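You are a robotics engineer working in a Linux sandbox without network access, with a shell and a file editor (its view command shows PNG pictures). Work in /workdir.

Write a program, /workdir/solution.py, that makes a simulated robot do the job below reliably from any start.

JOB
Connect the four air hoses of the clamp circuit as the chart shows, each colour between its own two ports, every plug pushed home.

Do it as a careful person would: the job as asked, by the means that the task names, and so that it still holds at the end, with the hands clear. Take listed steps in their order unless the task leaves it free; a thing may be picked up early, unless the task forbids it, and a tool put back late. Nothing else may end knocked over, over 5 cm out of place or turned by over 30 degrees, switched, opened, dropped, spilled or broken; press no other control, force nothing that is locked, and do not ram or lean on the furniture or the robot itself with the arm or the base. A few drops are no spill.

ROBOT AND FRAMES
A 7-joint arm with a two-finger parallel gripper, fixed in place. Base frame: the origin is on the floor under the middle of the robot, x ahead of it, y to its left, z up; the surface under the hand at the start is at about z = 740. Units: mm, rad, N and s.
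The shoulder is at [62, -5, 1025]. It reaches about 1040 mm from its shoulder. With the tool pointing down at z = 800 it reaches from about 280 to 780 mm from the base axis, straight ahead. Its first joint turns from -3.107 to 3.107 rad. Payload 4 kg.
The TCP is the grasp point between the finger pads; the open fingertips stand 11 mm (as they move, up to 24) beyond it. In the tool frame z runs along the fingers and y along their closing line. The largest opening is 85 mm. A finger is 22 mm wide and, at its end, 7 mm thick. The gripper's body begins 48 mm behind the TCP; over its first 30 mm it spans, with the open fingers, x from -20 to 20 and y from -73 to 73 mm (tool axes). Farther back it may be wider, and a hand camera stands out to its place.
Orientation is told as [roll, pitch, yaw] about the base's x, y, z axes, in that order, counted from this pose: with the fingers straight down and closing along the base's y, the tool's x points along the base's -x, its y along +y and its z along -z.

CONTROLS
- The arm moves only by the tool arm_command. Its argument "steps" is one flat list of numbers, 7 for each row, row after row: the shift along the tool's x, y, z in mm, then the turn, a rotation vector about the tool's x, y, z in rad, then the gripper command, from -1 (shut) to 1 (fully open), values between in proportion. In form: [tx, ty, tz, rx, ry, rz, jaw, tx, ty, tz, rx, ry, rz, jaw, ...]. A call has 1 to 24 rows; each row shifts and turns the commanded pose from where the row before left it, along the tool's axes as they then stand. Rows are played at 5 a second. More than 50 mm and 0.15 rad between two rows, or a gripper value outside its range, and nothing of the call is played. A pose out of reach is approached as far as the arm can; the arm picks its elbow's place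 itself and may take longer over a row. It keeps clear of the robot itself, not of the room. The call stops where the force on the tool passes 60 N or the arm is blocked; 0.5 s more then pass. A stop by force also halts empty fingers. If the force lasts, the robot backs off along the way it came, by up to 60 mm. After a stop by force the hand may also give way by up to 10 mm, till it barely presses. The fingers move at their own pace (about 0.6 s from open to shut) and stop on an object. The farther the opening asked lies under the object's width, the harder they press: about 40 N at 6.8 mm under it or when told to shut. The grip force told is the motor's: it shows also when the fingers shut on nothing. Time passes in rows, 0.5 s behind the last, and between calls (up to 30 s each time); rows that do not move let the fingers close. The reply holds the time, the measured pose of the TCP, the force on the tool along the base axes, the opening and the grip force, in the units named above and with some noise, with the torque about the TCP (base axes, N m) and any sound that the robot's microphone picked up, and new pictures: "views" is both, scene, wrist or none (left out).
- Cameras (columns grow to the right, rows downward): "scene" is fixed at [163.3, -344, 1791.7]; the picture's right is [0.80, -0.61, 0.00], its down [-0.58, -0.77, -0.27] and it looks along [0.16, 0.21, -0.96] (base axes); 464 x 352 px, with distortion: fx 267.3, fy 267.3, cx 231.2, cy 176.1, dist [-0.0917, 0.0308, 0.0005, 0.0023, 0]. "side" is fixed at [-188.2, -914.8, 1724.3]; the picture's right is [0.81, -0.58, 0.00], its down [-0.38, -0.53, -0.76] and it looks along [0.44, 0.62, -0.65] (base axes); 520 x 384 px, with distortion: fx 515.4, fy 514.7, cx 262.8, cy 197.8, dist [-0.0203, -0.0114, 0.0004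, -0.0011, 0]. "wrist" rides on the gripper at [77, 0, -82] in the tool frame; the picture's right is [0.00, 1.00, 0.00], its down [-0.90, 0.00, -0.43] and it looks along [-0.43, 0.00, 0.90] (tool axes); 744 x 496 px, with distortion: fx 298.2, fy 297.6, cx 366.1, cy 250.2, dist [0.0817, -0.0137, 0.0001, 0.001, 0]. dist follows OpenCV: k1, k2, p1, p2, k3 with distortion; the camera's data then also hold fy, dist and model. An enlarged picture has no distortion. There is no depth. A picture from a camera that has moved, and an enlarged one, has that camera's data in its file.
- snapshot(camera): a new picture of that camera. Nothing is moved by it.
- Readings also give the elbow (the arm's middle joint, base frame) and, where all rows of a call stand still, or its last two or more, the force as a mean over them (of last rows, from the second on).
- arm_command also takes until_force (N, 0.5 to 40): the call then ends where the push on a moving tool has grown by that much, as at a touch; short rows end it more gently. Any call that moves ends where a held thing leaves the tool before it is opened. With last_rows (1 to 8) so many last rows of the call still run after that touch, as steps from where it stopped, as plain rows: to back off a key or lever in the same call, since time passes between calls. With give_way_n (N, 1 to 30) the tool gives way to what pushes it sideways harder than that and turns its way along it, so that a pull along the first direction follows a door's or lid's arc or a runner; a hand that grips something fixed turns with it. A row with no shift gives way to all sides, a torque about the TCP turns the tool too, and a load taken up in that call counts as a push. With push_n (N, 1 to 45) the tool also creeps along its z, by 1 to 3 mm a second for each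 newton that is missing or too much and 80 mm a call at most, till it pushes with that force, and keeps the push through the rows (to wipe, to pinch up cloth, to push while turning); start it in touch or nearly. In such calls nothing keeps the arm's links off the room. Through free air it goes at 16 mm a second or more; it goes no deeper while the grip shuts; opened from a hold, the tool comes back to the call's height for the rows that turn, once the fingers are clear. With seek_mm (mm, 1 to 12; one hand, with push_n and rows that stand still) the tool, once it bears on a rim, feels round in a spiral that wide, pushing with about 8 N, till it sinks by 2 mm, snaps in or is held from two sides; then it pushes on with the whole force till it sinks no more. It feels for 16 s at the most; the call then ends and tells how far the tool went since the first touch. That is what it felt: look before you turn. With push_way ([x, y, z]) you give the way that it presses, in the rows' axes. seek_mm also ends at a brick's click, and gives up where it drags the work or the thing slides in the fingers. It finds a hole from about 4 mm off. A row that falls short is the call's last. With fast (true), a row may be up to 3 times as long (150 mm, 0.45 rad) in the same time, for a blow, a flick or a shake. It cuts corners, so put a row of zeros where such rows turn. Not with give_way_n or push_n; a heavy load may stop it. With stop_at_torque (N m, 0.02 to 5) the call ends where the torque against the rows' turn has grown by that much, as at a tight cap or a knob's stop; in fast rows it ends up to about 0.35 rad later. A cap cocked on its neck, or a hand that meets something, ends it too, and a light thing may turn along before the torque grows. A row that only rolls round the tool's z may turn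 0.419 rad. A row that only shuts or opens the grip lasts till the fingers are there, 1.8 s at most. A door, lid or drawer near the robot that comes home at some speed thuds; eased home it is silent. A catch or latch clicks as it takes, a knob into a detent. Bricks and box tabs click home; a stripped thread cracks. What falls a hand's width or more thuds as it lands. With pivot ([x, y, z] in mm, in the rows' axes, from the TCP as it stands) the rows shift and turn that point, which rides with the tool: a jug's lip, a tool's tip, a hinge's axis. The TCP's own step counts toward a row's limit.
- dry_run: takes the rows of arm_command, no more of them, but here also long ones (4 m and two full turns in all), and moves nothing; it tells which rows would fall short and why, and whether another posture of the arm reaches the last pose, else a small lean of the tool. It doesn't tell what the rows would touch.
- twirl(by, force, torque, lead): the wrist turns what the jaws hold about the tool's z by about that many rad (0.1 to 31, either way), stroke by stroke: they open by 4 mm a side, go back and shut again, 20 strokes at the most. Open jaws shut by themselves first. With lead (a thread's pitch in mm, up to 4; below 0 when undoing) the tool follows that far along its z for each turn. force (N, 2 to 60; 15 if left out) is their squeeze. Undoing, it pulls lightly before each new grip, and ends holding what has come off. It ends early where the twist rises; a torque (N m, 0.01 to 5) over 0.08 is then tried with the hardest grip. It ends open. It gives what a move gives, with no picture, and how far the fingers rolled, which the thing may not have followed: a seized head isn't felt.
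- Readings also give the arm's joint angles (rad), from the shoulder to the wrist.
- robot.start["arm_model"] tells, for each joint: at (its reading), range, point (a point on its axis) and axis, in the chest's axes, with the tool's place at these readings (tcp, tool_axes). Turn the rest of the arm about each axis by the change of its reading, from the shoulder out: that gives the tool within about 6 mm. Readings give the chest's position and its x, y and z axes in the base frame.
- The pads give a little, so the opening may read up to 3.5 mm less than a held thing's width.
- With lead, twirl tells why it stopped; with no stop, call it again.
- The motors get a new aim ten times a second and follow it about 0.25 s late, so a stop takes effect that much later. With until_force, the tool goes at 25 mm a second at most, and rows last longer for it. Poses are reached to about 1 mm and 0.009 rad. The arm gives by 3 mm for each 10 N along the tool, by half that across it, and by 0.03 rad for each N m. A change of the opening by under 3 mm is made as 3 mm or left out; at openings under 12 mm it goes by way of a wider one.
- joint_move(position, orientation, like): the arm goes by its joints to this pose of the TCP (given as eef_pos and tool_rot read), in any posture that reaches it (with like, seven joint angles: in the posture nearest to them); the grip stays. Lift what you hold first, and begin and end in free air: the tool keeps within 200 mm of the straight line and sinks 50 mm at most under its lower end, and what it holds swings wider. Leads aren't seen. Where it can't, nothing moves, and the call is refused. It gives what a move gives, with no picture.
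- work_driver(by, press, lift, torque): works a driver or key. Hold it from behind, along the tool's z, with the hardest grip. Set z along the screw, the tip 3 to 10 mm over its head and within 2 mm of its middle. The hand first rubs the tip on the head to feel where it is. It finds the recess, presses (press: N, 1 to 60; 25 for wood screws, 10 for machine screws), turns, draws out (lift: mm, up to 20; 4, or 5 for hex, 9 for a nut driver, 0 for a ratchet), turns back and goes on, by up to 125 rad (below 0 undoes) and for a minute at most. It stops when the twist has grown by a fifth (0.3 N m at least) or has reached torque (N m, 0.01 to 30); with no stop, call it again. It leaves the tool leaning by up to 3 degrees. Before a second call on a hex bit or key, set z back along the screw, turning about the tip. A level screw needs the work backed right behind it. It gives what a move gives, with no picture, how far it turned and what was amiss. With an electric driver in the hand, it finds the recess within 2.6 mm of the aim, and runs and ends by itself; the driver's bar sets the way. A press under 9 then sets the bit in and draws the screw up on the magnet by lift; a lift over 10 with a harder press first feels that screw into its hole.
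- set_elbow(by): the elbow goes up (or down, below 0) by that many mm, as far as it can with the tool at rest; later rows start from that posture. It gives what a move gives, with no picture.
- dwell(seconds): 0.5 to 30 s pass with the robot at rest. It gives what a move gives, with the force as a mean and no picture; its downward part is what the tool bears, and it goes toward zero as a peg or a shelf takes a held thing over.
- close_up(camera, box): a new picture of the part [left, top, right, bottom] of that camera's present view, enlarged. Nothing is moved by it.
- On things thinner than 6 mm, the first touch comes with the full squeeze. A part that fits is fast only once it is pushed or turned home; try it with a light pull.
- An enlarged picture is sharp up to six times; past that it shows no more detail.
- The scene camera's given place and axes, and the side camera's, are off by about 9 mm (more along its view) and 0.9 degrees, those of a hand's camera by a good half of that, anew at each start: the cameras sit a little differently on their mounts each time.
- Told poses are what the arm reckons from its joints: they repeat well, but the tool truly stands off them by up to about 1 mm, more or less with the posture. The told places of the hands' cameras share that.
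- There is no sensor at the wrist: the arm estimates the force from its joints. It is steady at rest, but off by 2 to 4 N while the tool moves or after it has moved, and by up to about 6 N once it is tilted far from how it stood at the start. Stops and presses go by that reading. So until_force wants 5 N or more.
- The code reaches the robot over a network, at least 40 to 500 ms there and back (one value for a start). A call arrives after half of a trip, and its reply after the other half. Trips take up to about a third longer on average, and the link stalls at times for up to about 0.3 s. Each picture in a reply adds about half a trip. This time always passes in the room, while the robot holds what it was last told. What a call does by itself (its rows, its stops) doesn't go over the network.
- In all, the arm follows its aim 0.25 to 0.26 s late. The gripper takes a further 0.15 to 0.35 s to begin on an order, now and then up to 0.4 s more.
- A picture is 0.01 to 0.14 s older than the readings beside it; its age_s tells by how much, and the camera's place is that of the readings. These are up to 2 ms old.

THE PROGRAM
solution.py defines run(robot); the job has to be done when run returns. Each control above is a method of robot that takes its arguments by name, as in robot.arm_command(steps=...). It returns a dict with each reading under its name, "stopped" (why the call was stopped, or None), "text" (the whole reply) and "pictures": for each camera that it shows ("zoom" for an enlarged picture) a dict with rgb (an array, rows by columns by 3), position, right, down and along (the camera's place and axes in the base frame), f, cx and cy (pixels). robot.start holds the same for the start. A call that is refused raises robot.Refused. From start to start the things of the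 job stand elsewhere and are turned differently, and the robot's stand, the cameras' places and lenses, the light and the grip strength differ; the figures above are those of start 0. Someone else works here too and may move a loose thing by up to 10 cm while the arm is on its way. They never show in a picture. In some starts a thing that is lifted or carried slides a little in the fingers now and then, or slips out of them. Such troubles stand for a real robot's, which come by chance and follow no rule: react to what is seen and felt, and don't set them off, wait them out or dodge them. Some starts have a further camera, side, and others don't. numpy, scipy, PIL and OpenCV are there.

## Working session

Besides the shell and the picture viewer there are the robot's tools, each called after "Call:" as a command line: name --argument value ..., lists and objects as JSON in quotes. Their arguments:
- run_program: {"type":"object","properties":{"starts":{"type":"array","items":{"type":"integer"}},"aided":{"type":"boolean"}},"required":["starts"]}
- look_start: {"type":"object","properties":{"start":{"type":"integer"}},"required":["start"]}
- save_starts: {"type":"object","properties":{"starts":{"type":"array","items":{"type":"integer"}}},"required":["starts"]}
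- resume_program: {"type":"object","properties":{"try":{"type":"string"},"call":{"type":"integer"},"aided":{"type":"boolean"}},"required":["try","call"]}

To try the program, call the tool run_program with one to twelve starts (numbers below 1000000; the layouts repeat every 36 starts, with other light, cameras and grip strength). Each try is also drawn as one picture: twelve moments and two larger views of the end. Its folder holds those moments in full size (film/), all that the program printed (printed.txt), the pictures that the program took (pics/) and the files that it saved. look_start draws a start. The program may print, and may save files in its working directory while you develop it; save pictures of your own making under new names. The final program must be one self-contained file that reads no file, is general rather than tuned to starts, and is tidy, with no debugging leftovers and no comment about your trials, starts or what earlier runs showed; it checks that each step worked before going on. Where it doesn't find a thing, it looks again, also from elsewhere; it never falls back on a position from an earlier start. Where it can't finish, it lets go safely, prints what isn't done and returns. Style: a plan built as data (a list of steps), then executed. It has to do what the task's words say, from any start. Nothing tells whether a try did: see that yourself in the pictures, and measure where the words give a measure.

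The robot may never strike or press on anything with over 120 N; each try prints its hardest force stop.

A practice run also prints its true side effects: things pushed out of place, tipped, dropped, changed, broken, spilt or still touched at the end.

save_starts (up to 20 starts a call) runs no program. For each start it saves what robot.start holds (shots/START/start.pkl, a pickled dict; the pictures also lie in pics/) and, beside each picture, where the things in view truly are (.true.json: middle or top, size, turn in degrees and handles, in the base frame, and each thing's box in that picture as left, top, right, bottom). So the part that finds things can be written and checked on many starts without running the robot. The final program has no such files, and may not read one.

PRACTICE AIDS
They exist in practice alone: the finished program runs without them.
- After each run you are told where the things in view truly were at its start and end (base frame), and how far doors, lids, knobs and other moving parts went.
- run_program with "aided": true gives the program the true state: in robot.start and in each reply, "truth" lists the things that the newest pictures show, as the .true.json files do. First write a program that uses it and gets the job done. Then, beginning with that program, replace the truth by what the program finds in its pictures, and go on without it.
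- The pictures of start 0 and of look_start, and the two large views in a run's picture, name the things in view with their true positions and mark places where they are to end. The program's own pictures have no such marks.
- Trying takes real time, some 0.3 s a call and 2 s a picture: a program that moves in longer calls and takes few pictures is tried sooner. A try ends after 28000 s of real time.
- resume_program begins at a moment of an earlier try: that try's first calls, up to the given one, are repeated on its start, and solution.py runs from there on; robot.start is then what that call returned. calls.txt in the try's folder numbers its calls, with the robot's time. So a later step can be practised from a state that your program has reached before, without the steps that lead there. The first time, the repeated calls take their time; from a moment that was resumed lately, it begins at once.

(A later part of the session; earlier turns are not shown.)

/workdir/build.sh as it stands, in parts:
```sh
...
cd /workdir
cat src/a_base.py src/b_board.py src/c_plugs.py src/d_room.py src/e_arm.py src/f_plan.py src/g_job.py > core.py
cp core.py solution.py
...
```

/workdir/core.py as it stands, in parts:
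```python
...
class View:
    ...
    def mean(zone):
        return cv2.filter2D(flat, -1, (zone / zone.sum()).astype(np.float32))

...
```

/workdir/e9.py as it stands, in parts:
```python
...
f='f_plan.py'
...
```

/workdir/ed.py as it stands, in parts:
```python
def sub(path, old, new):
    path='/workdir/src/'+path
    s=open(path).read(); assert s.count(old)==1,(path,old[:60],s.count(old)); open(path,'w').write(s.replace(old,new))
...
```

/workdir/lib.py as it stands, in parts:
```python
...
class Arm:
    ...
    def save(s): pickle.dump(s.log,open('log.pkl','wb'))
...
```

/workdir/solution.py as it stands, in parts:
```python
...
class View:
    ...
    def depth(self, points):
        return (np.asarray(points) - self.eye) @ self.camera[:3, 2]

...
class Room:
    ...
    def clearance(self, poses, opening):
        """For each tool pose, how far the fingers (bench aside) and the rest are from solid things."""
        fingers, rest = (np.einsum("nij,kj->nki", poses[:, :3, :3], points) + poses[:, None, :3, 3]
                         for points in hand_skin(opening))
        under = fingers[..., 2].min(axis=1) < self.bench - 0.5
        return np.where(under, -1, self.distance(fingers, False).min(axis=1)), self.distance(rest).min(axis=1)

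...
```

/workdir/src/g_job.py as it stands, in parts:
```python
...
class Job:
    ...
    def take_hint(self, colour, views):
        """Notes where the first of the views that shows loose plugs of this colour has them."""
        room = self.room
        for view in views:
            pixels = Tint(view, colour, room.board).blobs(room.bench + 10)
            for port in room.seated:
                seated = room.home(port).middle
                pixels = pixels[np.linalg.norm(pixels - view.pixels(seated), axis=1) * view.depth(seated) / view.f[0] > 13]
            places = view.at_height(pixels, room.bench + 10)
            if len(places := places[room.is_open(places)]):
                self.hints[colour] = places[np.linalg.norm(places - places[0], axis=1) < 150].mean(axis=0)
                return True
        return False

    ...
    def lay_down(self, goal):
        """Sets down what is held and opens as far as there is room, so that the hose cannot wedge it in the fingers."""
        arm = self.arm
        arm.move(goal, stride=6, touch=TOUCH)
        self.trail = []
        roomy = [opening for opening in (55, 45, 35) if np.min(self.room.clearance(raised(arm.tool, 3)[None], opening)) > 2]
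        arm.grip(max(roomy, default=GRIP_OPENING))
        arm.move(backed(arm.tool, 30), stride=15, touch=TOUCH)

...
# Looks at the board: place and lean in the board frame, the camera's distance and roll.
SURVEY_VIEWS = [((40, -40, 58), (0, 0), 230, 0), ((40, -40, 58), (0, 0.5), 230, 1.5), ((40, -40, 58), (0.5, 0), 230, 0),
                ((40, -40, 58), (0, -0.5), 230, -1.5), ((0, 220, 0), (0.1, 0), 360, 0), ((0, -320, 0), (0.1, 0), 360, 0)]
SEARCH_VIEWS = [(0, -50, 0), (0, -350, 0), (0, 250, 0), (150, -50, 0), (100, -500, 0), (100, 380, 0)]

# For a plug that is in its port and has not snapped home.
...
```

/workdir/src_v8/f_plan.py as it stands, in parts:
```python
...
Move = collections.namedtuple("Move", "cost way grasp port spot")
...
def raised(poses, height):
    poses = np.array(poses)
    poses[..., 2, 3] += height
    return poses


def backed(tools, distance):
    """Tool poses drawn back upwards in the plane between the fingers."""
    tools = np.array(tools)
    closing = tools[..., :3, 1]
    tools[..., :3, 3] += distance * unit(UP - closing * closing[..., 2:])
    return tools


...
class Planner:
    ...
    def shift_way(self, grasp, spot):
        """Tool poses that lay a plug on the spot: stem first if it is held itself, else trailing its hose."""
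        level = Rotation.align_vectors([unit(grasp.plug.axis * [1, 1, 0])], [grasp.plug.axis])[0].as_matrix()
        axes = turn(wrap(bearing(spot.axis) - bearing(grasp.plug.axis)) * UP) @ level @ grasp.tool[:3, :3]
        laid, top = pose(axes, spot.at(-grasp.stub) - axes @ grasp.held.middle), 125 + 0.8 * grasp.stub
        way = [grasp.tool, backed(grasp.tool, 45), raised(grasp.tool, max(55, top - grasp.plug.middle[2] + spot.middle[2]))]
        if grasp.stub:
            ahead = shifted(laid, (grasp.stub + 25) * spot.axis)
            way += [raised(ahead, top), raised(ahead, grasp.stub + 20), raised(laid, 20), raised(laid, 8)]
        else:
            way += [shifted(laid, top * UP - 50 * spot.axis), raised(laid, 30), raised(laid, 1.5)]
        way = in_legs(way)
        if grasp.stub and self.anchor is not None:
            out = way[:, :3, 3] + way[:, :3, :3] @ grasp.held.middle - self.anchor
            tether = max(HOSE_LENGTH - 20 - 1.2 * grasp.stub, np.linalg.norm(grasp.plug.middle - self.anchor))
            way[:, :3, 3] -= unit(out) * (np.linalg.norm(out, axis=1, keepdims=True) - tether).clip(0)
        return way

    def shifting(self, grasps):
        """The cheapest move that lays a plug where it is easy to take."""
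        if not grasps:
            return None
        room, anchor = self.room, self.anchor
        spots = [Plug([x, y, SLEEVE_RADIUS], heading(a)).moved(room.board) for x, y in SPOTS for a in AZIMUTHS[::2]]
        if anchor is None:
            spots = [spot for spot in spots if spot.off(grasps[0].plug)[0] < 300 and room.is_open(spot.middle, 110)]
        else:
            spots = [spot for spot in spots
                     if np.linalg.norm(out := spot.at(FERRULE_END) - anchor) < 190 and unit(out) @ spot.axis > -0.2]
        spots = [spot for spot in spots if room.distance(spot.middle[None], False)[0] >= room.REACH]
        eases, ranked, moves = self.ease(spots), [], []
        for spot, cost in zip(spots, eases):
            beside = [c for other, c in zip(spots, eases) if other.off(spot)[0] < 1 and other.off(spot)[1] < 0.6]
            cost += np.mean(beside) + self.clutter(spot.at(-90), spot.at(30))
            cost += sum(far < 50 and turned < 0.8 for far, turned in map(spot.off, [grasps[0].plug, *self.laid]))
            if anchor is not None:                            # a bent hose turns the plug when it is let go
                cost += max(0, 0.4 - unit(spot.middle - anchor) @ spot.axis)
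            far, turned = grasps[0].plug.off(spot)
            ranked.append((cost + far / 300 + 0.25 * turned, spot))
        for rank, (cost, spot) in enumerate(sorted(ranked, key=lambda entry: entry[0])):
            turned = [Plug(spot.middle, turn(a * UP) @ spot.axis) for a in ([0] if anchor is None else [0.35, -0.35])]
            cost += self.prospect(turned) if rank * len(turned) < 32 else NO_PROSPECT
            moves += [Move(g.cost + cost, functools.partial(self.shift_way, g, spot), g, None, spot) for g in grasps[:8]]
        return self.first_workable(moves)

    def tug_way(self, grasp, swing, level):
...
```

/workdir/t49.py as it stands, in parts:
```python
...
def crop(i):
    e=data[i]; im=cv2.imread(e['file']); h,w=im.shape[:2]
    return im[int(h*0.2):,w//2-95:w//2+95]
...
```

```bash
cd /workdir && cat ed.py && cat src/e_arm.py && cat src/dev.py
```

```text
def sub(path, old, new):
    path='/workdir/src/'+path
    s=open(path).read(); assert s.count(old)==1,(path,old[:60],s.count(old)); open(path,'w').write(s.replace(old,new))
def cut(path, a, b, new):
    path='/workdir/src/'+path
    s=open(path).read(); assert s.count(a)==1,(a,s.count(a)); i=s.index(a); j=s.index(b,i); open(path,'w').write(s[:i]+new+s[j:])
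# ------------------------------------------------------------------ moving and looking
SWIVELS = np.array([0.0, 0.45, -0.45, 0.9, -0.9])
PUSH_LIMIT = 48.0                         # the hardest push or pull on a plug
SNAG, TOUCH = 15.0, 8.0                   # the hardest pull on a hose; a touch
SIGHT = unit([-0.2, 0.0, 1.0])            # tool frame: the middle of what the camera sees past the fingers


class Arm:
    """The robot's controls in terms of poses."""

    def __init__(self, robot):
        self.robot, self.reading = robot, robot.start
        self.joints = Kinematics(robot.start)
        self.opening = WIDE_OPENING
        self.snapped = False              # whether a plug was last heard to snap home, not to pop out
        self.fix, self.offsets = np.eye(4), np.zeros(7)       # errors of the camera's mount and of the joints
        first = View(robot.start["pictures"]["wrist"])
        self.mount, self.picture_size = inverse(self.tool) @ first.told, first.size
        self.lens = robot.start["pictures"]["wrist"]
        self.tare()

    @property
    def stray(self):
        return self.joints.stray(self.q[None], self.offsets)[0]

    @property
    def tool(self):
        return self.stray @ tool_pose(self.reading)

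    @property
    def q(self):
        return np.array(self.reading["joint angles"], float)

    @property
    def force(self):
        return np.array(self.reading["contact_force"], float)

    def play(self, rows, **options):
        jaw = float(np.clip(2 * self.opening / WIDE_OPENING - 1, -1, 1))
        self.reading = self.robot.arm_command(steps=[float(x) for row in rows for x in (*row, jaw)], **options)
        for line in self.reading["text"].splitlines():
            if line.startswith("heard") and ("snap" in line or "pop" in line):
                self.snapped = line.rfind("snap") > line.rfind("pop")

    def grip(self, opening):
        self.opening = opening
        self.play(np.zeros((1, 6)))

    @property
    def held_back(self):
        """Whether something in the way ended the last move."""
        return any(word in (self.reading["stopped"] or "") for word in ("force", "blocked"))

    def tare(self):
        """Notes the force reading and the pose from which a push or a pull begins."""
        self.rest, self.poise = self.force, self.tool

    @property
    def load(self):
        return self.force - self.rest

    @property
    def strained(self):
        """Whether the arm bears as much as it should, or its wrist gives way."""
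        return abs(self.load[2]) > PUSH_LIMIT or gap(self.tool, self.poise)[1] > 0.05

    def nudge(self, shift):
        """Moves the arm's aim by this shift, whether the tool can follow or not, and rights the tool."""
        axes = self.tool[:3, :3]
        self.play([np.r_[shift @ axes, 0.6 * turn_of(axes.T @ self.poise[:3, :3])] / 2] * 2 + [np.zeros(6)])

    def rows_to(self, poses):
        before = np.concatenate([self.tool[None], poses[:-1]])
        back = before[:, :3, :3].transpose(0, 2, 1)
        return np.hstack([np.einsum("nij,nj->ni", back, poses[:, :3, 3] - before[:, :3, 3]),
                          turn_of(back @ poses[:, :3, :3])])

    def move(self, *way, stride=30.0, touch=None):
        """Through these poses by rows. Tells whether the tool got there; touch (N) ends it early."""
        options = {"until_force": touch} if touch else {}
        steps = cut_up([self.tool, *way], stride, min(0.141, stride / 200))
        for part in np.array_split(steps, -(-len(steps) // 20)):
            part = np.concatenate([cut_up([self.tool, part[0]], 48, 0.145), part[1:]])
            self.play([*self.rows_to(part), np.zeros(6)], **options)
            far, turned = gap(self.tool, part[-1])
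            if self.reading["stopped"] or far > 6 or turned > 0.06:
                return False
        return True

    def settle(self, goal):
        """To a pose close by, taking out what the arm falls short."""
        for _ in range(3):
            far, turned = gap(self.tool, goal)
            if far + 30 * turned > 0.9:
                self.move(goal)

    def swing(self, q):
        """To this posture by the joints; by rows along the same way if that is refused."""
        goal = self.joints.forward(q[None])[0][0]
        try:
            self.reading = self.robot.joint_move(
                position=goal[:3, 3].tolist(), like=q.tolist(),
                orientation=Rotation.from_matrix(goal[:3, :3] @ TOOL_DOWN).as_euler("xyz").tolist())
        except self.robot.Refused:
            return self.move(*self.joints.forward(np.linspace(self.q, q, 12)[1:])[0])
        return not self.reading["stopped"] and gap(self.tool, goal)[0] < 10

    def look(self):
        return View(self.robot.snapshot(camera="wrist")["pictures"]["wrist"], self.fix, self.stray, self.q)

    def look_closely(self, point, radius):
        """An enlarged picture of what lies within this radius of the point."""
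        view = View(self.lens)
        view.camera = self.tool @ self.mount @ self.fix
        half = np.array([1.5, 1.0]) * max(42.0, radius * view.f[0] / view.depth(point))
        half = np.minimum(half, self.picture_size / 2)
        middle = view.pixels(point).clip(half, self.picture_size - half)
        box = [int(x) for x in (*(middle - half), *(middle + half))]
        return View(self.robot.close_up(camera="wrist", box=box)["pictures"]["zoom"], self.fix, self.stray)

    def tool_in(self, view):
        """The tool's pose when this picture was taken."""
        return view.told @ inverse(self.mount)

    def sight_pose(self, target, direction, distance, roll):
        """The tool pose that looks at the target along this direction; roll is where the picture's top lies."""
        direction = unit(direction)
        top = across(direction, heading(roll))
        axes = (np.stack([top, np.cross(direction, top), direction], axis=1)
                @ np.stack([np.cross([0, 1, 0], SIGHT), [0, 1, 0], SIGHT]))
        return pose(axes, target - distance * direction - axes @ self.mount[:3, 3])



# ================= development hooks =================
import pickle, time as _time
np.set_printoptions(precision=1, suppress=True, linewidth=200)
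LOG = open('log.txt', 'w') if __import__('os').path.basename(__import__('os').getcwd()) != 'workdir' else None
TXT = open('texts.txt', 'w') if LOG else None
def log(*a):
    if LOG: print(*a, file=LOG, flush=True)
class Spy:
    def __init__(s, r): s.r = r; s.start = r.start; s.Refused = r.Refused; s.n = 0; s.truth = []; s.pic = None; s.peak = 0
    def __getattr__(s, name):
        f = getattr(s.r, name)
        def call(**k):
            s.n += 1
            try: o = f(**k)
            except s.Refused as e:
                log(s.n, 'REFUSED', name, str(e)[:150]); raise
            if o.get('truth') is not None:
                t = o['truth']; s.truth = t['things'] if isinstance(t, dict) else t
            if name in ('close_up', 'snapshot'): s.pic = o['pictures']
            if LOG: print('#%d' % s.n, name, {a: b for a, b in k.items() if a != 'steps'}, len(k.get('steps', [])) // 7, o['text'].replace('\n', ' | '), file=TXT, flush=True)
            if o.get('contact_force'): s.peak = max(getattr(s, 'peak', 0), o['contact_force'][2])
            extra = [l for l in o['text'].split('\n') if l.startswith('heard')]
            if o.get('stopped') or (extra and extra != ['heard: snap']) or 'push_n' in k or VERBOSE[0]:
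                log('   #%d' % s.n, name, {a: b for a, b in k.items() if a in ('until_force', 'push_n', 'seek_mm')}, 'stopped:', (o.get('stopped') or '')[:70], extra, o.get('eef_pos'), 'F', o.get('contact_force'), 'w', o.get('grip_width'))
            return o
        return call
VERBOSE = [0]
def B(job, p): return carried(inverse(job.room.board), p)
def BP(job, p):
    q = p.moved(inverse(job.room.board)); return f"{q.middle} h{np.degrees(np.arctan2(q.axis[1], q.axis[0])):.0f} t{np.degrees(np.arcsin(q.axis[2])):.0f}"
def true_plugs(job, colour): return [x for x in job.arm.robot.truth if x['name'] == colour + ' hose plug']
def err(job, colour, p):
    t = true_plugs(job, colour)
    if not t: return ''
    x = min(t, key=lambda x: np.linalg.norm(p.middle - x['centre']))
    return f"err {p.at(1.5) - x['centre']} tilt {x['tilt']}"
def hook(cls, name, before=None, after=None):
    f = getattr(cls, name)
    def g(self, *a, **k):
        if before: before(self, *a, **k)
        try: r = f(self, *a, **k)
        except Trouble as e:
            log('   #%d TROUBLE in' % (self.arm.robot.n if hasattr(self, 'arm') else 0), name, e); raise
        if after: after(self, r, *a, **k)
        return r
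    setattr(cls, name, g)
def N(job): return '#%d %.0fs' % (job.arm.robot.n, job.arm.reading['time_s'])
hook(Job, 'measure_board', after=lambda j, r, *a: log(N(j), r, 'board', j.room.board[:3, 3], np.degrees(np.arctan2(j.room.board[1, 0], j.room.board[0, 0])).round(1), 'fix', j.arm.fix[:3, 3], {c: B(j, h)[:2].round() for c, h in j.hints.items()}))
def _loc(j, r, c, anchor):
    log(N(j), 'locate', c, [BP(j, p) + ' ' + err(j, c, p) for p in r[0]], 'others', len(j.room.loose))
    pickle.dump(dict(plugs=[p.__dict__ for p in r[0]], colour=c, q=j.arm.q, fix=j.arm.fix, offsets=j.arm.offsets, hints=j.hints, loose=[p.__dict__ for p in j.room.loose], room={k: v for k, v in j.room.__dict__.items() if k != 'loose'}), open('loc%03d.pkl' % j.arm.robot.n, 'wb'))
hook(Job, 'locate', after=_loc)
def _mv(p, m, plugs=None):
    if plugs is None: log('  TUG'); _loc(JOB[0], ([], []), p.colour, None)
    if m is None: return log('  no move')
    g = m.grasp; b = p.room.board[:3, :3].T @ -m.way[-1, :3, 2]
    log('  plan', m.port and '%s az %.0f' % (m.port, np.degrees(bearing(b))) or 'SHIFT', 'from', BP(p, g.plug), 'stub %.0f' % g.stub if g.stub else '', 'lean %.0f cost %.1f' % (np.degrees(np.arctan2(g.held.axis[0], g.held.axis[2])), g.cost), 'spot', m.spot and BP(p, m.spot))
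hook(Planner, 'next_move', after=_mv); hook(Planner, 'tugging', after=_mv)
hook(Planner, 'freeing', after=lambda p, m, port: log('  FREE', m and (BP(p, m.grasp.plug), 'stub %.0f cost %.1f' % (m.grasp.stub, m.cost), B(p, carried(m.way[-1], m.grasp.held.middle)))) or _loc(JOB[0], ([], []), p.colour, None))
hook(Job, 'pick', after=lambda j, r, *a: log(N(j), ' picked w', j.arm.reading['grip_width'], 'F', j.arm.force))
def _held(j, r, c):
    if not r: return log(N(j), ' HIDDEN')
    p = j.held.moved(j.arm.tool_in(r))
    log(N(j), ' held', 'd', j.held.middle - j.taken.middle, 'taken', np.round(j.taken.middle, 2).tolist(), 'lean %.1f' % np.degrees(np.arctan2(j.held.axis[0], j.held.axis[2])), err(j, c, p))
hook(Job, 'look_at_held', after=_held)
def _seat0(j, *a): VERBOSE[0] = SEAT_VERBOSE
def _seat1(j, r, *a): VERBOSE[0] = 0; log(N(j), ' seated')
SEAT_VERBOSE = 0
hook(Job, 'insert', before=_seat0, after=_seat1)
def _p0(j, *a): j.arm.robot.peak = 0
hook(Job, 'press', before=_p0, after=lambda j, r, *a: log(N(j), ' press', j.arm.snapped, 'depth %.1f peak %.0f' % (r, j.arm.robot.peak)))
def _rec(j, c): VERBOSE[0] = 0
hook(Job, 'put_back', before=_rec)
def _ins(j, r, p):
    log(N(j), 'inspect', p.colour, r, [(B(j, x['centre']).round().tolist()) for x in true_plugs(j, p.colour)])
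hook(Job, 'inspect', after=_ins)
hook(Job, 'read_chart', after=lambda j, r: log(N(j), 'chart', list(j.colours.values())))
_ho = height_over
def height_over(home, tints):
    r = _ho(home, tints); log('  height', r, [_ho(home, [t]) for t in tints] and np.array([_ho(home, [t]) for t in tints], float), np.array([np.degrees(np.arccos(unit(t.view.eye - home.middle)[2])) for t in tints]).round()); return r
for _n in ('advance', 'carry', 'travel', 'seat'): hook(Job, _n)
for _n in ('sweep', 'let_go', 'pull_out', 'free_and_push'): hook(Job, _n, after=lambda j, r, *a, _n=_n: log(N(j), ' ' + _n.upper(), r, {k: np.degrees(v) for k, v in j.sweeps.items() if v and _n == 'sweep'}))
hook(Job, 'rise', after=lambda j, r, *a, **k: r or log(N(j), ' RISE HELD', j.arm.tool[:3, 3], j.arm.force))
WATCH = 0
_move = Arm.move
def _watch(self, *way, **k):
    r = _move(self, *way, **k)
    if WATCH and k.get('touch') == SNAG and k.get('stride') == 28:
        self.robot.snapshot(camera='scene'); j = JOB[0]
        c = min((x for x in self.robot.truth if 'plug' in x['name']), key=lambda x: np.linalg.norm(self.tool[:3, 3] - x['centre']))['name']
        log('    leg', B(j, carried(self.tool, j.held.middle)).round(), 'az %.0f' % np.degrees(bearing(j.room.board[:3, :3].T @ -self.tool[:3, 2])), [(B(j, x['centre']).round().tolist(), x['tilt']) for x in self.robot.truth if x['name'] == c], self.force)
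    return r
Arm.move = _watch
JOB = []
hook(Job, 'measure_board', before=lambda j, *a: JOB.append(j))
def resumed(robot, run_dir, loc, start):
    """A Job as it stood at a locate of an earlier try."""
    spy = Spy(robot); first = pickle.load(open(f'/workdir/shots/{start}/start.pkl', 'rb')); now = spy.start
    spy.start = first; job = Job(spy); spy.start = now
    d = pickle.load(open(f'/workdir/{run_dir}/loc{loc:03d}.pkl', 'rb'))
    job.room = Room.__new__(Room); job.room.__dict__.update(d['room']); job.room.loose = []
    job.arm.fix = d['fix']; job.arm.offsets = d.get('offsets', np.zeros(7)); job.hints = d.get('hints', {})
    job.arm.reading = now if now.get('eef_pos') else spy.dwell(seconds=0.5)
    w = job.arm.reading['grip_width']; job.arm.opening = 0 if w < 18 else w
    JOB.append(job)
    return job
_run = run
def run(robot):
    spy = Spy(robot); t = _time.process_time()
    try: _run(spy)
    except Exception:
        import traceback; log(traceback.format_exc()[-900:]); print('CRASH, see log')
    for cam in ('scene', 'side'):
        try: spy.snapshot(camera=cam)
        except spy.Refused: pass
    log('calls', spy.n, 'cpu', round(_time.process_time() - t))
```

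```bash
cd /workdir && cat > /tmp/e1.py <<'EOF'
from ed import *
sub('f_plan.py', """        way = [grasp.tool, backed(grasp.tool, 45), raised(grasp.tool, max(55, top - grasp.plug.middle[2] + spot.middle[2]))]
""", """        lift = max(55, top - grasp.plug.middle[2] + spot.middle[2])
        way = [grasp.tool, backed(grasp.tool, 45), raised(grasp.tool, lift)]
""")
sub('f_plan.py', """            moves += [Move(g.cost + cost, functools.partial(self.shift_way, g, spot), g, None, spot) for g in grasps[:8]]
""", """            moves += [Move(g.cost + cost, functools.partial(self.shift_way, g, spot), g, None, spot)
                      for g in grasps[:8]]
""")
sub('g_job.py', """                pixels = pixels[np.linalg.norm(pixels - view.pixels(seated), axis=1) * view.depth(seated) / view.f[0] > 13]
""", """                apart = np.linalg.norm(pixels - view.pixels(seated), axis=1) * view.depth(seated) / view.f[0]
                pixels = pixels[apart > 13]
""")
sub('g_job.py', """        roomy = [opening for opening in (55, 45, 35) if np.min(self.room.clearance(raised(arm.tool, 3)[None], opening)) > 2]
""", """        roomy = [wide for wide in (55, 45, 35) if np.min(self.room.clearance(raised(arm.tool, 3)[None], wide)) > 2]
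""")
sub('g_job.py', """SURVEY_VIEWS = [((40, -40, 58), (0, 0), 230, 0), ((40, -40, 58), (0, 0.5), 230, 1.5), ((40, -40, 58), (0.5, 0), 230, 0),
                ((40, -40, 58), (0, -0.5), 230, -1.5), ((0, 220, 0), (0.1, 0), 360, 0), ((0, -320, 0), (0.1, 0), 360, 0)]
""", """SURVEY_VIEWS = [((40, -40, 58), (0, 0), 230, 0), ((40, -40, 58), (0, 0.5), 230, 1.5),
                ((40, -40, 58), (0.5, 0), 230, 0), ((40, -40, 58), (0, -0.5), 230, -1.5),
                ((0, 220, 0), (0.1, 0), 360, 0), ((0, -320, 0), (0.1, 0), 360, 0)]
""")
EOF
PYTHONPATH=/workdir python3 /tmp/e1.py && ./build.sh && awk 'length>120{print FILENAME": "FNR}' solution.py; wc -l solution.py; cp -r src src_v9; python3 -m pyflakes solution.py 2>&1 | head; grep -n "open(\|pickle\|truth" solution.py | head
```

```text
1978 solution.py
python3.13: No module named pyflakes
830:    def is_open(self, points, rim=-30):
1328:                if room.is_open(foot + TOUCHDOWN * heading(a), 32)
1432:            spots = [spot for spot in spots if spot.off(grasps[0].plug)[0] < 300 and room.is_open(spot.middle, 110)]
1601:            room.hoses[colour] = thinned(flat[room.is_open(flat, 10) & (room.distance(flat, False) > 15)])
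1626:            if len(places := places[room.is_open(places)]):
1642:            room.hoses[colour] = cloud[room.is_open(cloud)]
```

Call:
run_program --starts '[20,21,22,23,24,25,26,27,28,29]' --aided false

```text
start 20: the program ran to its end; ended at 2270 s after 778 calls; force stops 0; side effects: none; picture: runs/054_start20/film.png
truly, at the start (base frame, mm): blue air hose middle [217.0, -819.0, 743.0]; blue hose plug middle [258.0, -720.0, 747.0], turned 50.0 degrees; blue hose plug middle [317.0, -780.0, 747.0], turned 41.0 degrees; red air hose middle [543.0, -90.0, 743.0]; red hose plug middle [475.0, -172.0, 747.0], turned 80.0 degrees; red hose plug middle [555.0, -196.0, 747.0], turned 73.0 degrees; yellow air hose middle [58.0, -640.0, 743.0]; yellow hose plug middle [62.0, -533.0, 747.0], turned 66.0 degrees; yellow hose plug middle [138.0, -568.0, 747.0], turned 53.0 degrees; green air hose middle [705.0, -296.0, 743.0]; green hose plug middle [611.0, -347.0, 747.0], turned 43.0 degrees; green hose plug middle [678.0, -399.0, 747.0], turned 72.0 degrees
truly, at the end (base frame, mm): blue air hose middle [460.0, -363.0, 848.0]; blue hose plug middle [474.0, -304.0, 810.0], turned -47.0 degrees; blue hose plug middle [381.0, -380.0, 810.0], turned -118.0 degrees; red air hose middle [371.0, -402.0, 847.0]; red hose plug middle [303.0, -458.0, 810.0], turned 121.0 degrees; red hose plug middle [444.0, -407.0, 811.0], turned -45.0 degrees; yellow air hose middle [314.0, -533.0, 856.0]; yellow hose plug middle [264.0, -497.0, 810.0], turned -120.0 degrees; yellow hose plug middle [369.0, -510.0, 810.0], turned 75.0 degrees; green air hose middle [328.0, -522.0, 850.0]; green hose plug middle [406.0, -444.0, 810.0], turned -44.0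 degrees; green hose plug middle [302.0, -578.0, 810.0], turned 136.0 degrees
red hose: the plug has turned in the fingers
All four hoses are connected.

start 21: the program ran to its end; ended at 1278 s after 489 calls; force stops 0; side effects: none; picture: runs/054_start21/film.png
truly, at the start (base frame, mm): blue air hose middle [564.0, -566.0, 745.0]; blue hose plug middle [588.0, -461.0, 747.0], turned 54.0 degrees; blue hose plug middle [654.0, -512.0, 747.0], turned 56.0 degrees; red air hose middle [476.0, 208.0, 743.0]; red hose plug middle [391.0, 144.0, 747.0], turned 67.0 degrees; red hose plug middle [464.0, 102.0, 747.0], turned 61.0 degrees; yellow air hose middle [557.0, -641.0, 743.0]; yellow hose plug middle [508.0, -546.0, 747.0], turned 92.0 degrees; yellow hose plug middle [592.0, -540.0, 747.0], turned 89.0 degrees; green air hose middle [573.0, 165.0, 743.0]; green hose plug middle [567.0, 59.0, 747.0], turned 100.0 degrees; green hose plug middle [646.0, 88.0, 747.0], turned 130.0 degrees
truly, at the end (base frame, mm): blue air hose middle [484.0, -91.0, 827.0]; blue hose plug middle [487.0, -150.0, 810.0], turned -74.0 degrees; blue hose plug middle [500.0, -30.0, 810.0], turned 76.0 degrees; red air hose middle [486.0, -181.0, 860.0]; red hose plug middle [552.0, -124.0, 810.0], turned -120.0 degrees; red hose plug middle [488.0, -260.0, 810.0], turned -179.0 degrees; yellow air hose middle [537.0, -319.0, 821.0]; yellow hose plug middle [572.0, -250.0, 810.0], turned -75.0 degrees; yellow hose plug middle [488.0, -315.0, 810.0], turned -106.0 degrees; green air hose middle [574.0, -273.0, 843.0]; green hose plug middle [552.0, -176.0, 810.0], turned -15.0 degrees; green hose plug middle [572.0, -345.0, 810.0], turned -180.0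 degrees
All four hoses are connected.

start 22: the program ran to its end; ended at 1127 s after 451 calls; force stops 0; side effects: none; picture: runs/054_start22/film.png
truly, at the start (base frame, mm): blue air hose middle [568.0, -314.0, 743.0]; blue hose plug middle [475.0, -262.0, 747.0], turned 133.0 degrees; blue hose plug middle [541.0, -211.0, 747.0], turned 124.0 degrees; red air hose middle [366.0, 373.0, 745.0]; red hose plug middle [320.0, 277.0, 747.0], turned 160.0 degrees; red hose plug middle [404.0, 273.0, 747.0], turned -101.0 degrees; yellow air hose middle [309.0, -374.0, 743.0]; yellow hose plug middle [267.0, -275.0, 747.0], turned 91.0 degrees; yellow hose plug middle [351.0, -276.0, 747.0], turned 78.0 degrees; green air hose middle [443.0, 376.0, 743.0]; green hose plug middle [454.0, 270.0, 747.0], turned 125.0 degrees; green hose plug middle [527.0, 312.0, 747.0], turned 126.0 degrees
truly, at the end (base frame, mm): blue air hose middle [363.0, 140.0, 831.0]; blue hose plug middle [400.0, 170.0, 810.0], turned 91.0 degrees; blue hose plug middle [388.0, 50.0, 810.0], turned 30.0 degrees; red air hose middle [442.0, -9.0, 832.0]; red hose plug middle [388.0, -60.0, 810.0], turned 105.0 degrees; red hose plug middle [452.0, 76.0, 810.0], turned 105.0 degrees; yellow air hose middle [433.0, -95.0, 809.0]; yellow hose plug middle [388.0, -115.0, 810.0], turned -89.0 degrees; yellow hose plug middle [472.0, -50.0, 810.0], turned 31.0 degrees; green air hose middle [449.0, -68.0, 844.0]; green hose plug middle [452.0, 24.0, 810.0], turned -30.0 degrees; green hose plug middle [472.0, -145.0, 810.0], turned -164.0 degrees
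All four hoses are connected.

start 23: the program ran to its end; ended at 1336 s after 519 calls; force stops 0; side effects: none; picture: runs/054_start23/film.png
truly, at the start (base frame, mm): blue air hose middle [608.0, -504.0, 743.0]; blue hose plug middle [545.0, -417.0, 747.0], turned 108.0 degrees; blue hose plug middle [627.0, -399.0, 747.0], turned 100.0 degrees; red air hose middle [440.0, 315.0, 743.0]; red hose plug middle [352.0, 255.0, 747.0], turned 64.0 degrees; red hose plug middle [423.0, 209.0, 747.0], turned 58.0 degrees; yellow air hose middle [330.0, -502.0, 743.0]; yellow hose plug middle [342.0, -395.0, 747.0], turned 61.0 degrees; yellow hose plug middle [415.0, -437.0, 747.0], turned 49.0 degrees; green air hose middle [636.0, 313.0, 743.0]; green hose plug middle [564.0, 234.0, 747.0], turned 61.0 degrees; green hose plug middle [643.0, 207.0, 747.0], turned 90.0 degrees
truly, at the end (base frame, mm): blue air hose middle [411.0, 37.0, 853.0]; blue hose plug middle [450.0, 70.0, 810.0], turned 106.0 degrees; blue hose plug middle [438.0, -50.0, 810.0], turned 76.0 degrees; red air hose middle [477.0, -108.0, 895.0]; red hose plug middle [502.0, -24.0, 810.0], turned -74.0 degrees; red hose plug middle [438.0, -160.0, 810.0], turned 108.0 degrees; yellow air hose middle [472.0, -152.0, 831.0]; yellow hose plug middle [438.0, -215.0, 810.0], turned -104.0 degrees; yellow hose plug middle [522.0, -150.0, 810.0], turned 60.0 degrees; green air hose middle [494.0, -167.0, 858.0]; green hose plug middle [502.0, -76.0, 810.0], turned -30.0 degrees; green hose plug middle [522.0, -245.0, 810.0], turned -179.0 degrees
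All four hoses are connected.

start 24: the program ran to its end; ended at 1149 s after 467 calls; force stops 0; side effects: none; picture: runs/054_start24/film.png
truly, at the start (base frame, mm): blue air hose middle [544.0, -375.0, 746.0]; blue hose plug middle [535.0, -265.0, 747.0], turned 68.0 degrees; blue hose plug middle [611.0, -300.0, 747.0], turned -7.0 degrees; red air hose middle [285.0, 252.0, 743.0]; red hose plug middle [258.0, 149.0, 747.0], turned 106.0 degrees; red hose plug middle [341.0, 161.0, 747.0], turned 99.0 degrees; yellow air hose middle [333.0, -479.0, 743.0]; yellow hose plug middle [276.0, -388.0, 747.0], turned 100.0 degrees; yellow hose plug middle [359.0, -375.0, 747.0], turned 87.0 degrees; green air hose middle [560.0, 220.0, 743.0]; green hose plug middle [532.0, 117.0, 747.0], turned 88.0 degrees; green hose plug middle [615.0, 129.0, 747.0], turned 118.0 degrees
truly, at the end (base frame, mm): blue air hose middle [403.0, 34.0, 896.0]; blue hose plug middle [388.0, -50.0, 810.0], turned -75.0 degrees; blue hose plug middle [400.0, 70.0, 810.0], turned 76.0 degrees; red air hose middle [439.0, -111.0, 859.0]; red hose plug middle [452.0, -24.0, 811.0], turned -15.0 degrees; red hose plug middle [388.0, -160.0, 810.0], turned 105.0 degrees; yellow air hose middle [441.0, -221.0, 888.0]; yellow hose plug middle [388.0, -215.0, 810.0], turned -118.0 degrees; yellow hose plug middle [472.0, -150.0, 810.0], turned -29.0 degrees; green air hose middle [462.0, -166.0, 844.0]; green hose plug middle [452.0, -77.0, 810.0], turned -30.0 degrees; green hose plug middle [472.0, -245.0, 810.0], turned -165.0 degrees
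All four hoses are connected.

start 25: the program ran to its end; ended at 1127 s after 452 calls; force stops 0; side effects: none; picture: runs/054_start25/film.png
truly, at the start (base frame, mm): blue air hose middle [614.0, -487.0, 743.0]; blue hose plug middle [521.0, -434.0, 747.0], turned 132.0 degrees; blue hose plug middle [588.0, -383.0, 747.0], turned 124.0 degrees; red air hose middle [413.0, 256.0, 743.0]; red hose plug middle [375.0, 157.0, 747.0], turned 99.0 degrees; red hose plug middle [458.0, 160.0, 747.0], turned 93.0 degrees; yellow air hose middle [319.0, -424.0, 743.0]; yellow hose plug middle [288.0, -322.0, 747.0], turned 85.0 degrees; yellow hose plug middle [371.0, -331.0, 747.0], turned 72.0 degrees; green air hose middle [622.0, 282.0, 743.0]; green hose plug middle [547.0, 206.0, 747.0], turned 59.0 degrees; green hose plug middle [625.0, 176.0, 747.0], turned 88.0 degrees
truly, at the end (base frame, mm): blue air hose middle [447.0, 17.0, 817.0]; blue hose plug middle [438.0, -50.0, 810.0], turned -27.0 degrees; blue hose plug middle [450.0, 70.0, 810.0], turned 106.0 degrees; red air hose middle [485.0, -114.0, 891.0]; red hose plug middle [502.0, -24.0, 810.0], turned -75.0 degrees; red hose plug middle [438.0, -160.0, 810.0], turned 105.0 degrees; yellow air hose middle [465.0, -143.0, 850.0]; yellow hose plug middle [438.0, -215.0, 810.0], turned -89.0 degrees; yellow hose plug middle [522.0, -150.0, 810.0], turned 15.0 degrees; green air hose middle [544.0, -160.0, 850.0]; green hose plug middle [522.0, -245.0, 810.0], turned -135.0 degrees; green hose plug middle [502.0, -76.0, 810.0], turned 148.0 degrees
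All four hoses are connected.

start 26: the program ran to its end; ended at 1486 s after 526 calls; force stops 0; side effects: none; picture: runs/054_start26/film.png
truly, at the start (base frame, mm): blue air hose middle [625.0, -546.0, 743.0]; blue hose plug middle [587.0, -447.0, 747.0], turned 93.0 degrees; blue hose plug middle [671.0, -450.0, 747.0], turned 85.0 degrees; red air hose middle [334.0, 228.0, 743.0]; red hose plug middle [316.0, 123.0, 747.0], turned 110.0 degrees; red hose plug middle [398.0, 143.0, 747.0], turned 104.0 degrees; yellow air hose middle [381.0, -517.0, 743.0]; yellow hose plug middle [304.0, -443.0, 747.0], turned 114.0 degrees; yellow hose plug middle [381.0, -411.0, 747.0], turned 101.0 degrees; green air hose middle [690.0, 198.0, 743.0]; green hose plug middle [608.0, 131.0, 747.0], turned 53.0 degrees; green hose plug middle [682.0, 92.0, 747.0], turned 82.0 degrees
truly, at the end (base frame, mm): blue air hose middle [474.0, -22.0, 823.0]; blue hose plug middle [438.0, -100.0, 810.0], turned -171.0 degrees; blue hose plug middle [450.0, 20.0, 810.0], turned 61.0 degrees; red air hose middle [492.0, -149.0, 827.0]; red hose plug middle [438.0, -210.0, 810.0], turned 121.0 degrees; red hose plug middle [502.0, -74.0, 810.0], turned 90.0 degrees; yellow air hose middle [504.0, -269.0, 854.0]; yellow hose plug middle [522.0, -200.0, 810.0], turned -32.0 degrees; yellow hose plug middle [438.0, -265.0, 810.0], turned -88.0 degrees; green air hose middle [504.0, -217.0, 847.0]; green hose plug middle [502.0, -126.0, 810.0], turned -29.0 degrees; green hose plug middle [522.0, -295.0, 810.0], turned 179.0 degrees
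All four hoses are connected.

start 27: the program ran to its end; ended at 1294 s after 510 calls; force stops 0; side effects: none; picture: runs/054_start27/film.png
truly, at the start (base frame, mm): blue air hose middle [682.0, -498.0, 743.0]; blue hose plug middle [611.0, -418.0, 747.0], turned 114.0 degrees; blue hose plug middle [691.0, -391.0, 747.0], turned 106.0 degrees; red air hose middle [504.0, 223.0, 743.0]; red hose plug middle [433.0, 144.0, 747.0], turned 78.0 degrees; red hose plug middle [512.0, 116.0, 747.0], turned 71.0 degrees; yellow air hose middle [474.0, -553.0, 743.0]; yellow hose plug middle [396.0, -480.0, 747.0], turned 115.0 degrees; yellow hose plug middle [472.0, -446.0, 747.0], turned 102.0 degrees; green air hose middle [605.0, 220.0, 743.0]; green hose plug middle [587.0, 115.0, 747.0], turned 94.0 degrees; green hose plug middle [668.0, 135.0, 747.0], turned 123.0 degrees
truly, at the end (base frame, mm): blue air hose middle [462.0, -23.0, 853.0]; blue hose plug middle [487.0, -100.0, 810.0], turned -29.0 degrees; blue hose plug middle [500.0, 20.0, 811.0], turned -120.0 degrees; red air hose middle [547.0, -150.0, 824.0]; red hose plug middle [488.0, -210.0, 810.0], turned -180.0 degrees; red hose plug middle [552.0, -74.0, 810.0], turned 104.0 degrees; yellow air hose middle [561.0, -266.0, 832.0]; yellow hose plug middle [572.0, -200.0, 810.0], turned -31.0 degrees; yellow hose plug middle [488.0, -265.0, 810.0], turned -87.0 degrees; green air hose middle [576.0, -202.0, 823.0]; green hose plug middle [572.0, -295.0, 810.0], turned -179.0 degrees; green hose plug middle [552.0, -126.0, 810.0], turned 150.0 degrees
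All four hoses are connected.

start 28: the program ran to its end; ended at 1168 s after 501 calls; force stops 0; side effects: none; picture: runs/054_start28/film.png
truly, at the start (base frame, mm): blue air hose middle [550.0, -511.0, 743.0]; blue hose plug middle [522.0, -408.0, 747.0], turned 88.0 degrees; blue hose plug middle [605.0, -420.0, 747.0], turned 79.0 degrees; red air hose middle [375.0, 336.0, 744.0]; red hose plug middle [342.0, 234.0, 747.0], turned 168.0 degrees; red hose plug middle [426.0, 244.0, 748.0], turned -87.0 degrees; yellow air hose middle [294.0, -490.0, 743.0]; yellow hose plug middle [276.0, -385.0, 747.0], turned 78.0 degrees; yellow hose plug middle [357.0, -404.0, 747.0], turned 65.0 degrees; green air hose middle [409.0, 277.0, 743.0]; green hose plug middle [437.0, 175.0, 747.0], turned 122.0 degrees; green hose plug middle [502.0, 227.0, 747.0], turned 137.0 degrees
truly, at the end (base frame, mm): blue air hose middle [407.0, 15.0, 825.0]; blue hose plug middle [400.0, 70.0, 810.0], turned 104.0 degrees; blue hose plug middle [388.0, -50.0, 810.0], turned 105.0 degrees; red air hose middle [422.0, -121.0, 887.0]; red hose plug middle [452.0, -24.0, 811.0], turned -14.0 degrees; red hose plug middle [388.0, -160.0, 810.0], turned 75.0 degrees; yellow air hose middle [438.0, -219.0, 877.0]; yellow hose plug middle [388.0, -215.0, 810.0], turned -104.0 degrees; yellow hose plug middle [472.0, -150.0, 810.0], turned -31.0 degrees; green air hose middle [459.0, -145.0, 830.0]; green hose plug middle [472.0, -245.0, 810.0], turned -164.0 degrees; green hose plug middle [452.0, -76.0, 810.0], turned 75.0 degrees
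All four hoses are connected.

start 29: the program ran to its end; ended at 1353 s after 533 calls; force stops 0; side effects: none; picture: runs/054_start29/film.png
truly, at the start (base frame, mm): blue air hose middle [662.0, -418.0, 743.0]; blue hose plug middle [569.0, -367.0, 747.0], turned 134.0 degrees; blue hose plug middle [635.0, -315.0, 747.0], turned 125.0 degrees; red air hose middle [440.0, 262.0, 743.0]; red hose plug middle [350.0, 204.0, 747.0], turned 63.0 degrees; red hose plug middle [420.0, 157.0, 747.0], turned 56.0 degrees; yellow air hose middle [342.0, -479.0, 743.0]; yellow hose plug middle [360.0, -374.0, 747.0], turned 58.0 degrees; yellow hose plug middle [431.0, -420.0, 747.0], turned 45.0 degrees; green air hose middle [594.0, 301.0, 743.0]; green hose plug middle [518.0, 227.0, 747.0], turned 58.0 degrees; green hose plug middle [595.0, 194.0, 747.0], turned 87.0 degrees
truly, at the end (base frame, mm): blue air hose middle [410.0, 34.0, 855.0]; blue hose plug middle [450.0, 70.0, 810.0], turned 91.0 degrees; blue hose plug middle [438.0, -50.0, 810.0], turned 115.0 degrees; red air hose middle [498.0, -103.0, 839.0]; red hose plug middle [438.0, -160.0, 810.0], turned 121.0 degrees; red hose plug middle [502.0, -24.0, 810.0], turned 104.0 degrees; yellow air hose middle [472.0, -152.0, 836.0]; yellow hose plug middle [438.0, -215.0, 810.0], turned -104.0 degrees; yellow hose plug middle [522.0, -150.0, 810.0], turned 59.0 degrees; green air hose middle [512.0, -176.0, 867.0]; green hose plug middle [522.0, -245.0, 810.0], turned 60.0 degrees; green hose plug middle [502.0, -76.0, 810.0], turned 150.0 degrees
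green hose: it is not between the fingers as it should be
All four hoses are connected.
```

```bash
cd /workdir && ls runs/054_start20 && ls runs/054_start20/film | head -20 && ls runs/054_start20/pics | head -24; cat > /tmp/chk.py <<'EOF'
import numpy as np, itertools
P=dict(P=(0,0),AIR=(12,120),A=(64,26),B=(64,-26),IN=(0,-110),OUT=(0,-165),PUSH=(84,-100),PULL=(84,-195))
want=[('AIR','P'),('A','IN'),('OUT','PUSH'),('B','PULL')]
E={20:[474,-304,381,-380,303,-458,444,-407,264,-497,369,-510,406,-444,302,-578],
21:[487,-150,500,-30,552,-124,488,-260,572,-250,488,-315,552,-176,572,-345],
22:[400,170,388,50,388,-60,452,76,388,-115,472,-50,452,24,472,-145],
23:[450,70,438,-50,502,-24,438,-160,438,-215,522,-150,502,-76,522,-245],
24:[388,-50,400,70,452,-24,388,-160,388,-215,472,-150,452,-77,472,-245],
25:[438,-50,450,70,502,-24,438,-160,438,-215,522,-150,522,-245,502,-76],
26:[438,-100,450,20,438,-210,502,-74,522,-200,438,-265,502,-126,522,-295],
27:[487,-100,500,20,488,-210,552,-74,572,-200,488,-265,572,-295,552,-126],
28:[400,70,388,-50,452,-24,388,-160,388,-215,472,-150,472,-245,452,-76],
29:[450,70,438,-50,438,-160,502,-24,438,-215,522,-150,522,-245,502,-76]}
for s,e in E.items():
    e=np.array(e,float).reshape(8,2); z=e[:,0]+1j*e[:,1]; best=[]
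    for fl in itertools.product((1,-1),repeat=4):
        m=np.array([complex(*P[p]) for w,f in zip(want,fl) for p in w[::f]])
        r=np.vdot(m-m.mean(),z-z.mean()); r/=abs(r)
        best.append((np.abs((m-m.mean())*r-(z-z.mean())).max(),np.degrees(np.angle(r))))
    print(s,np.round(min(best),1))
EOF
python3 /tmp/chk.py
```

```text
calls.txt
film
film.png
pics
printed.txt
solution.py
00_0s.png
01_62s.png
02_132s.png
03_218s.png
04_337s.png
05_498s.png
06_800s.png
07_1065s.png
08_1316s.png
09_1624s.png
10_1900s.png
11_2270s.png
000_scene.json
000_scene.png
000_side.json
000_side.png
000_wrist.json
000_wrist.png
003_wrist.json
003_wrist.png
005_wrist.json
005_wrist.png
008_wrist.json
008_wrist.png
011_wrist.json
011_wrist.png
016_wrist.json
016_wrist.png
020_wrist.json
020_wrist.png
023_wrist.json
023_wrist.png
026_wrist.json
026_wrist.png
029_zoom.json
029_zoom.png
20 [  1.3 -45. ]
21 [0.8 0. ]
22 [0. 0.]
23 [0. 0.]
24 [ 0.9 -0. ]
25 [0. 0.]
26 [0. 0.]
27 [0.8 0. ]
28 [0. 0.]
29 [0. 0.]
```

View /workdir/runs/054_start20/film.png

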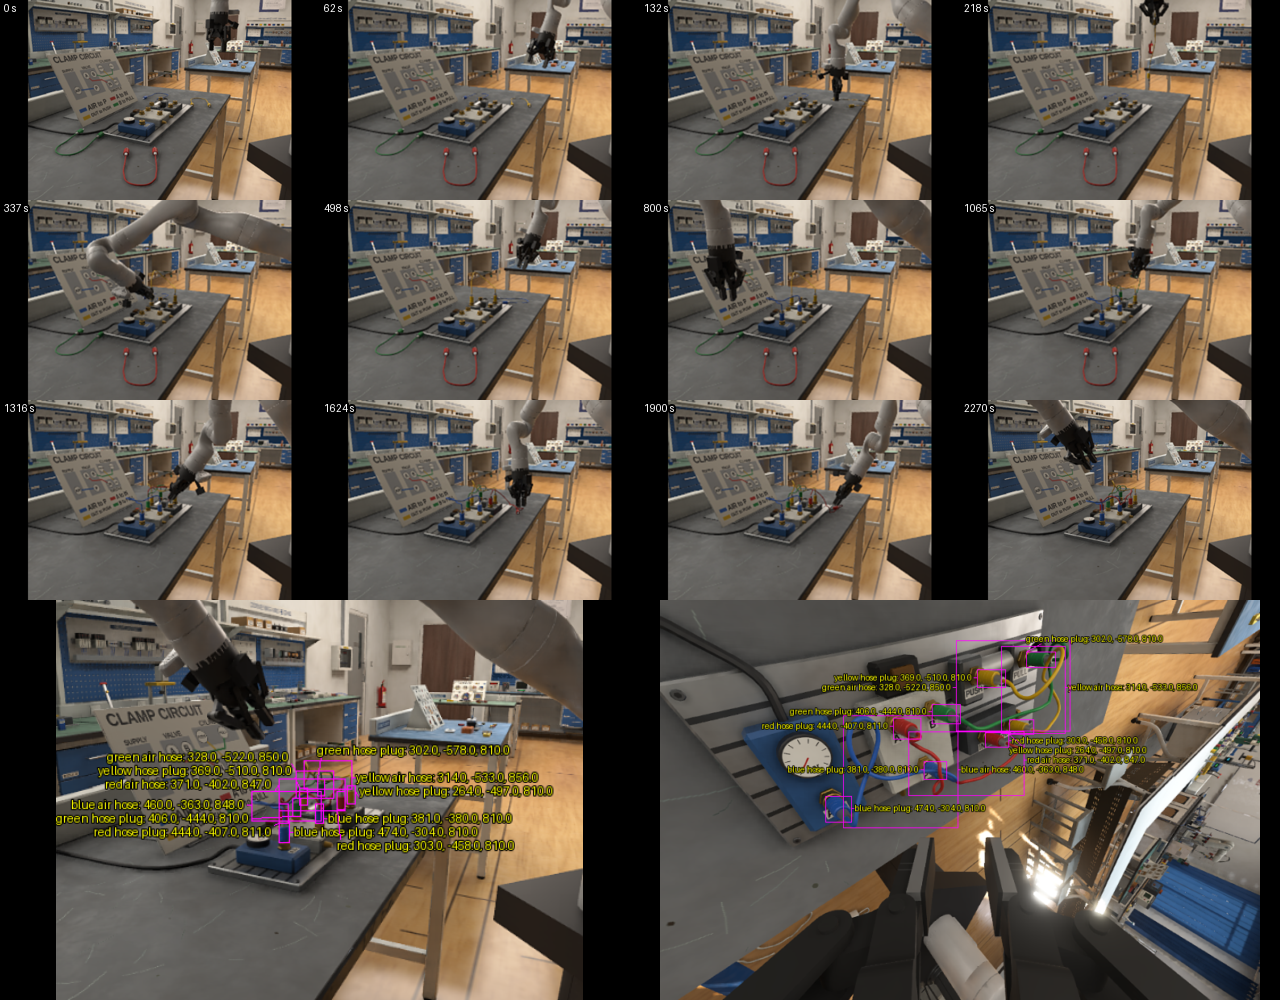

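```bash
cd /workdir && cat > /tmp/charts.py <<'EOF'
import sys,glob
from PIL import Image, ImageDraw
ds=sorted(glob.glob(sys.argv[1]))
W,H=496,330
im=Image.new('RGB',(W*3,H*((len(ds)+2)//3)))
for i,d in enumerate(ds):
    firstzoom=min(glob.glob(d+'/pics/*_zoom.png'))
    f=max(p for p in glob.glob(d+'/pics/*_wrist.png') if p<firstzoom)
    a=Image.open(f); w,h=a.size
    a=a.crop((int(w*.2),int(h*.0),int(w*.8),int(h*.6))).resize((W,H)); ImageDraw.Draw(a).text((4,4),d[-7:],fill=(255,255,0))
    im.paste(a,(W*(i%3),H*(i//3)))
im.save('v/charts.png')
EOF
python3 /tmp/charts.py 'runs/054_start*'
```

```text
(no output)
```

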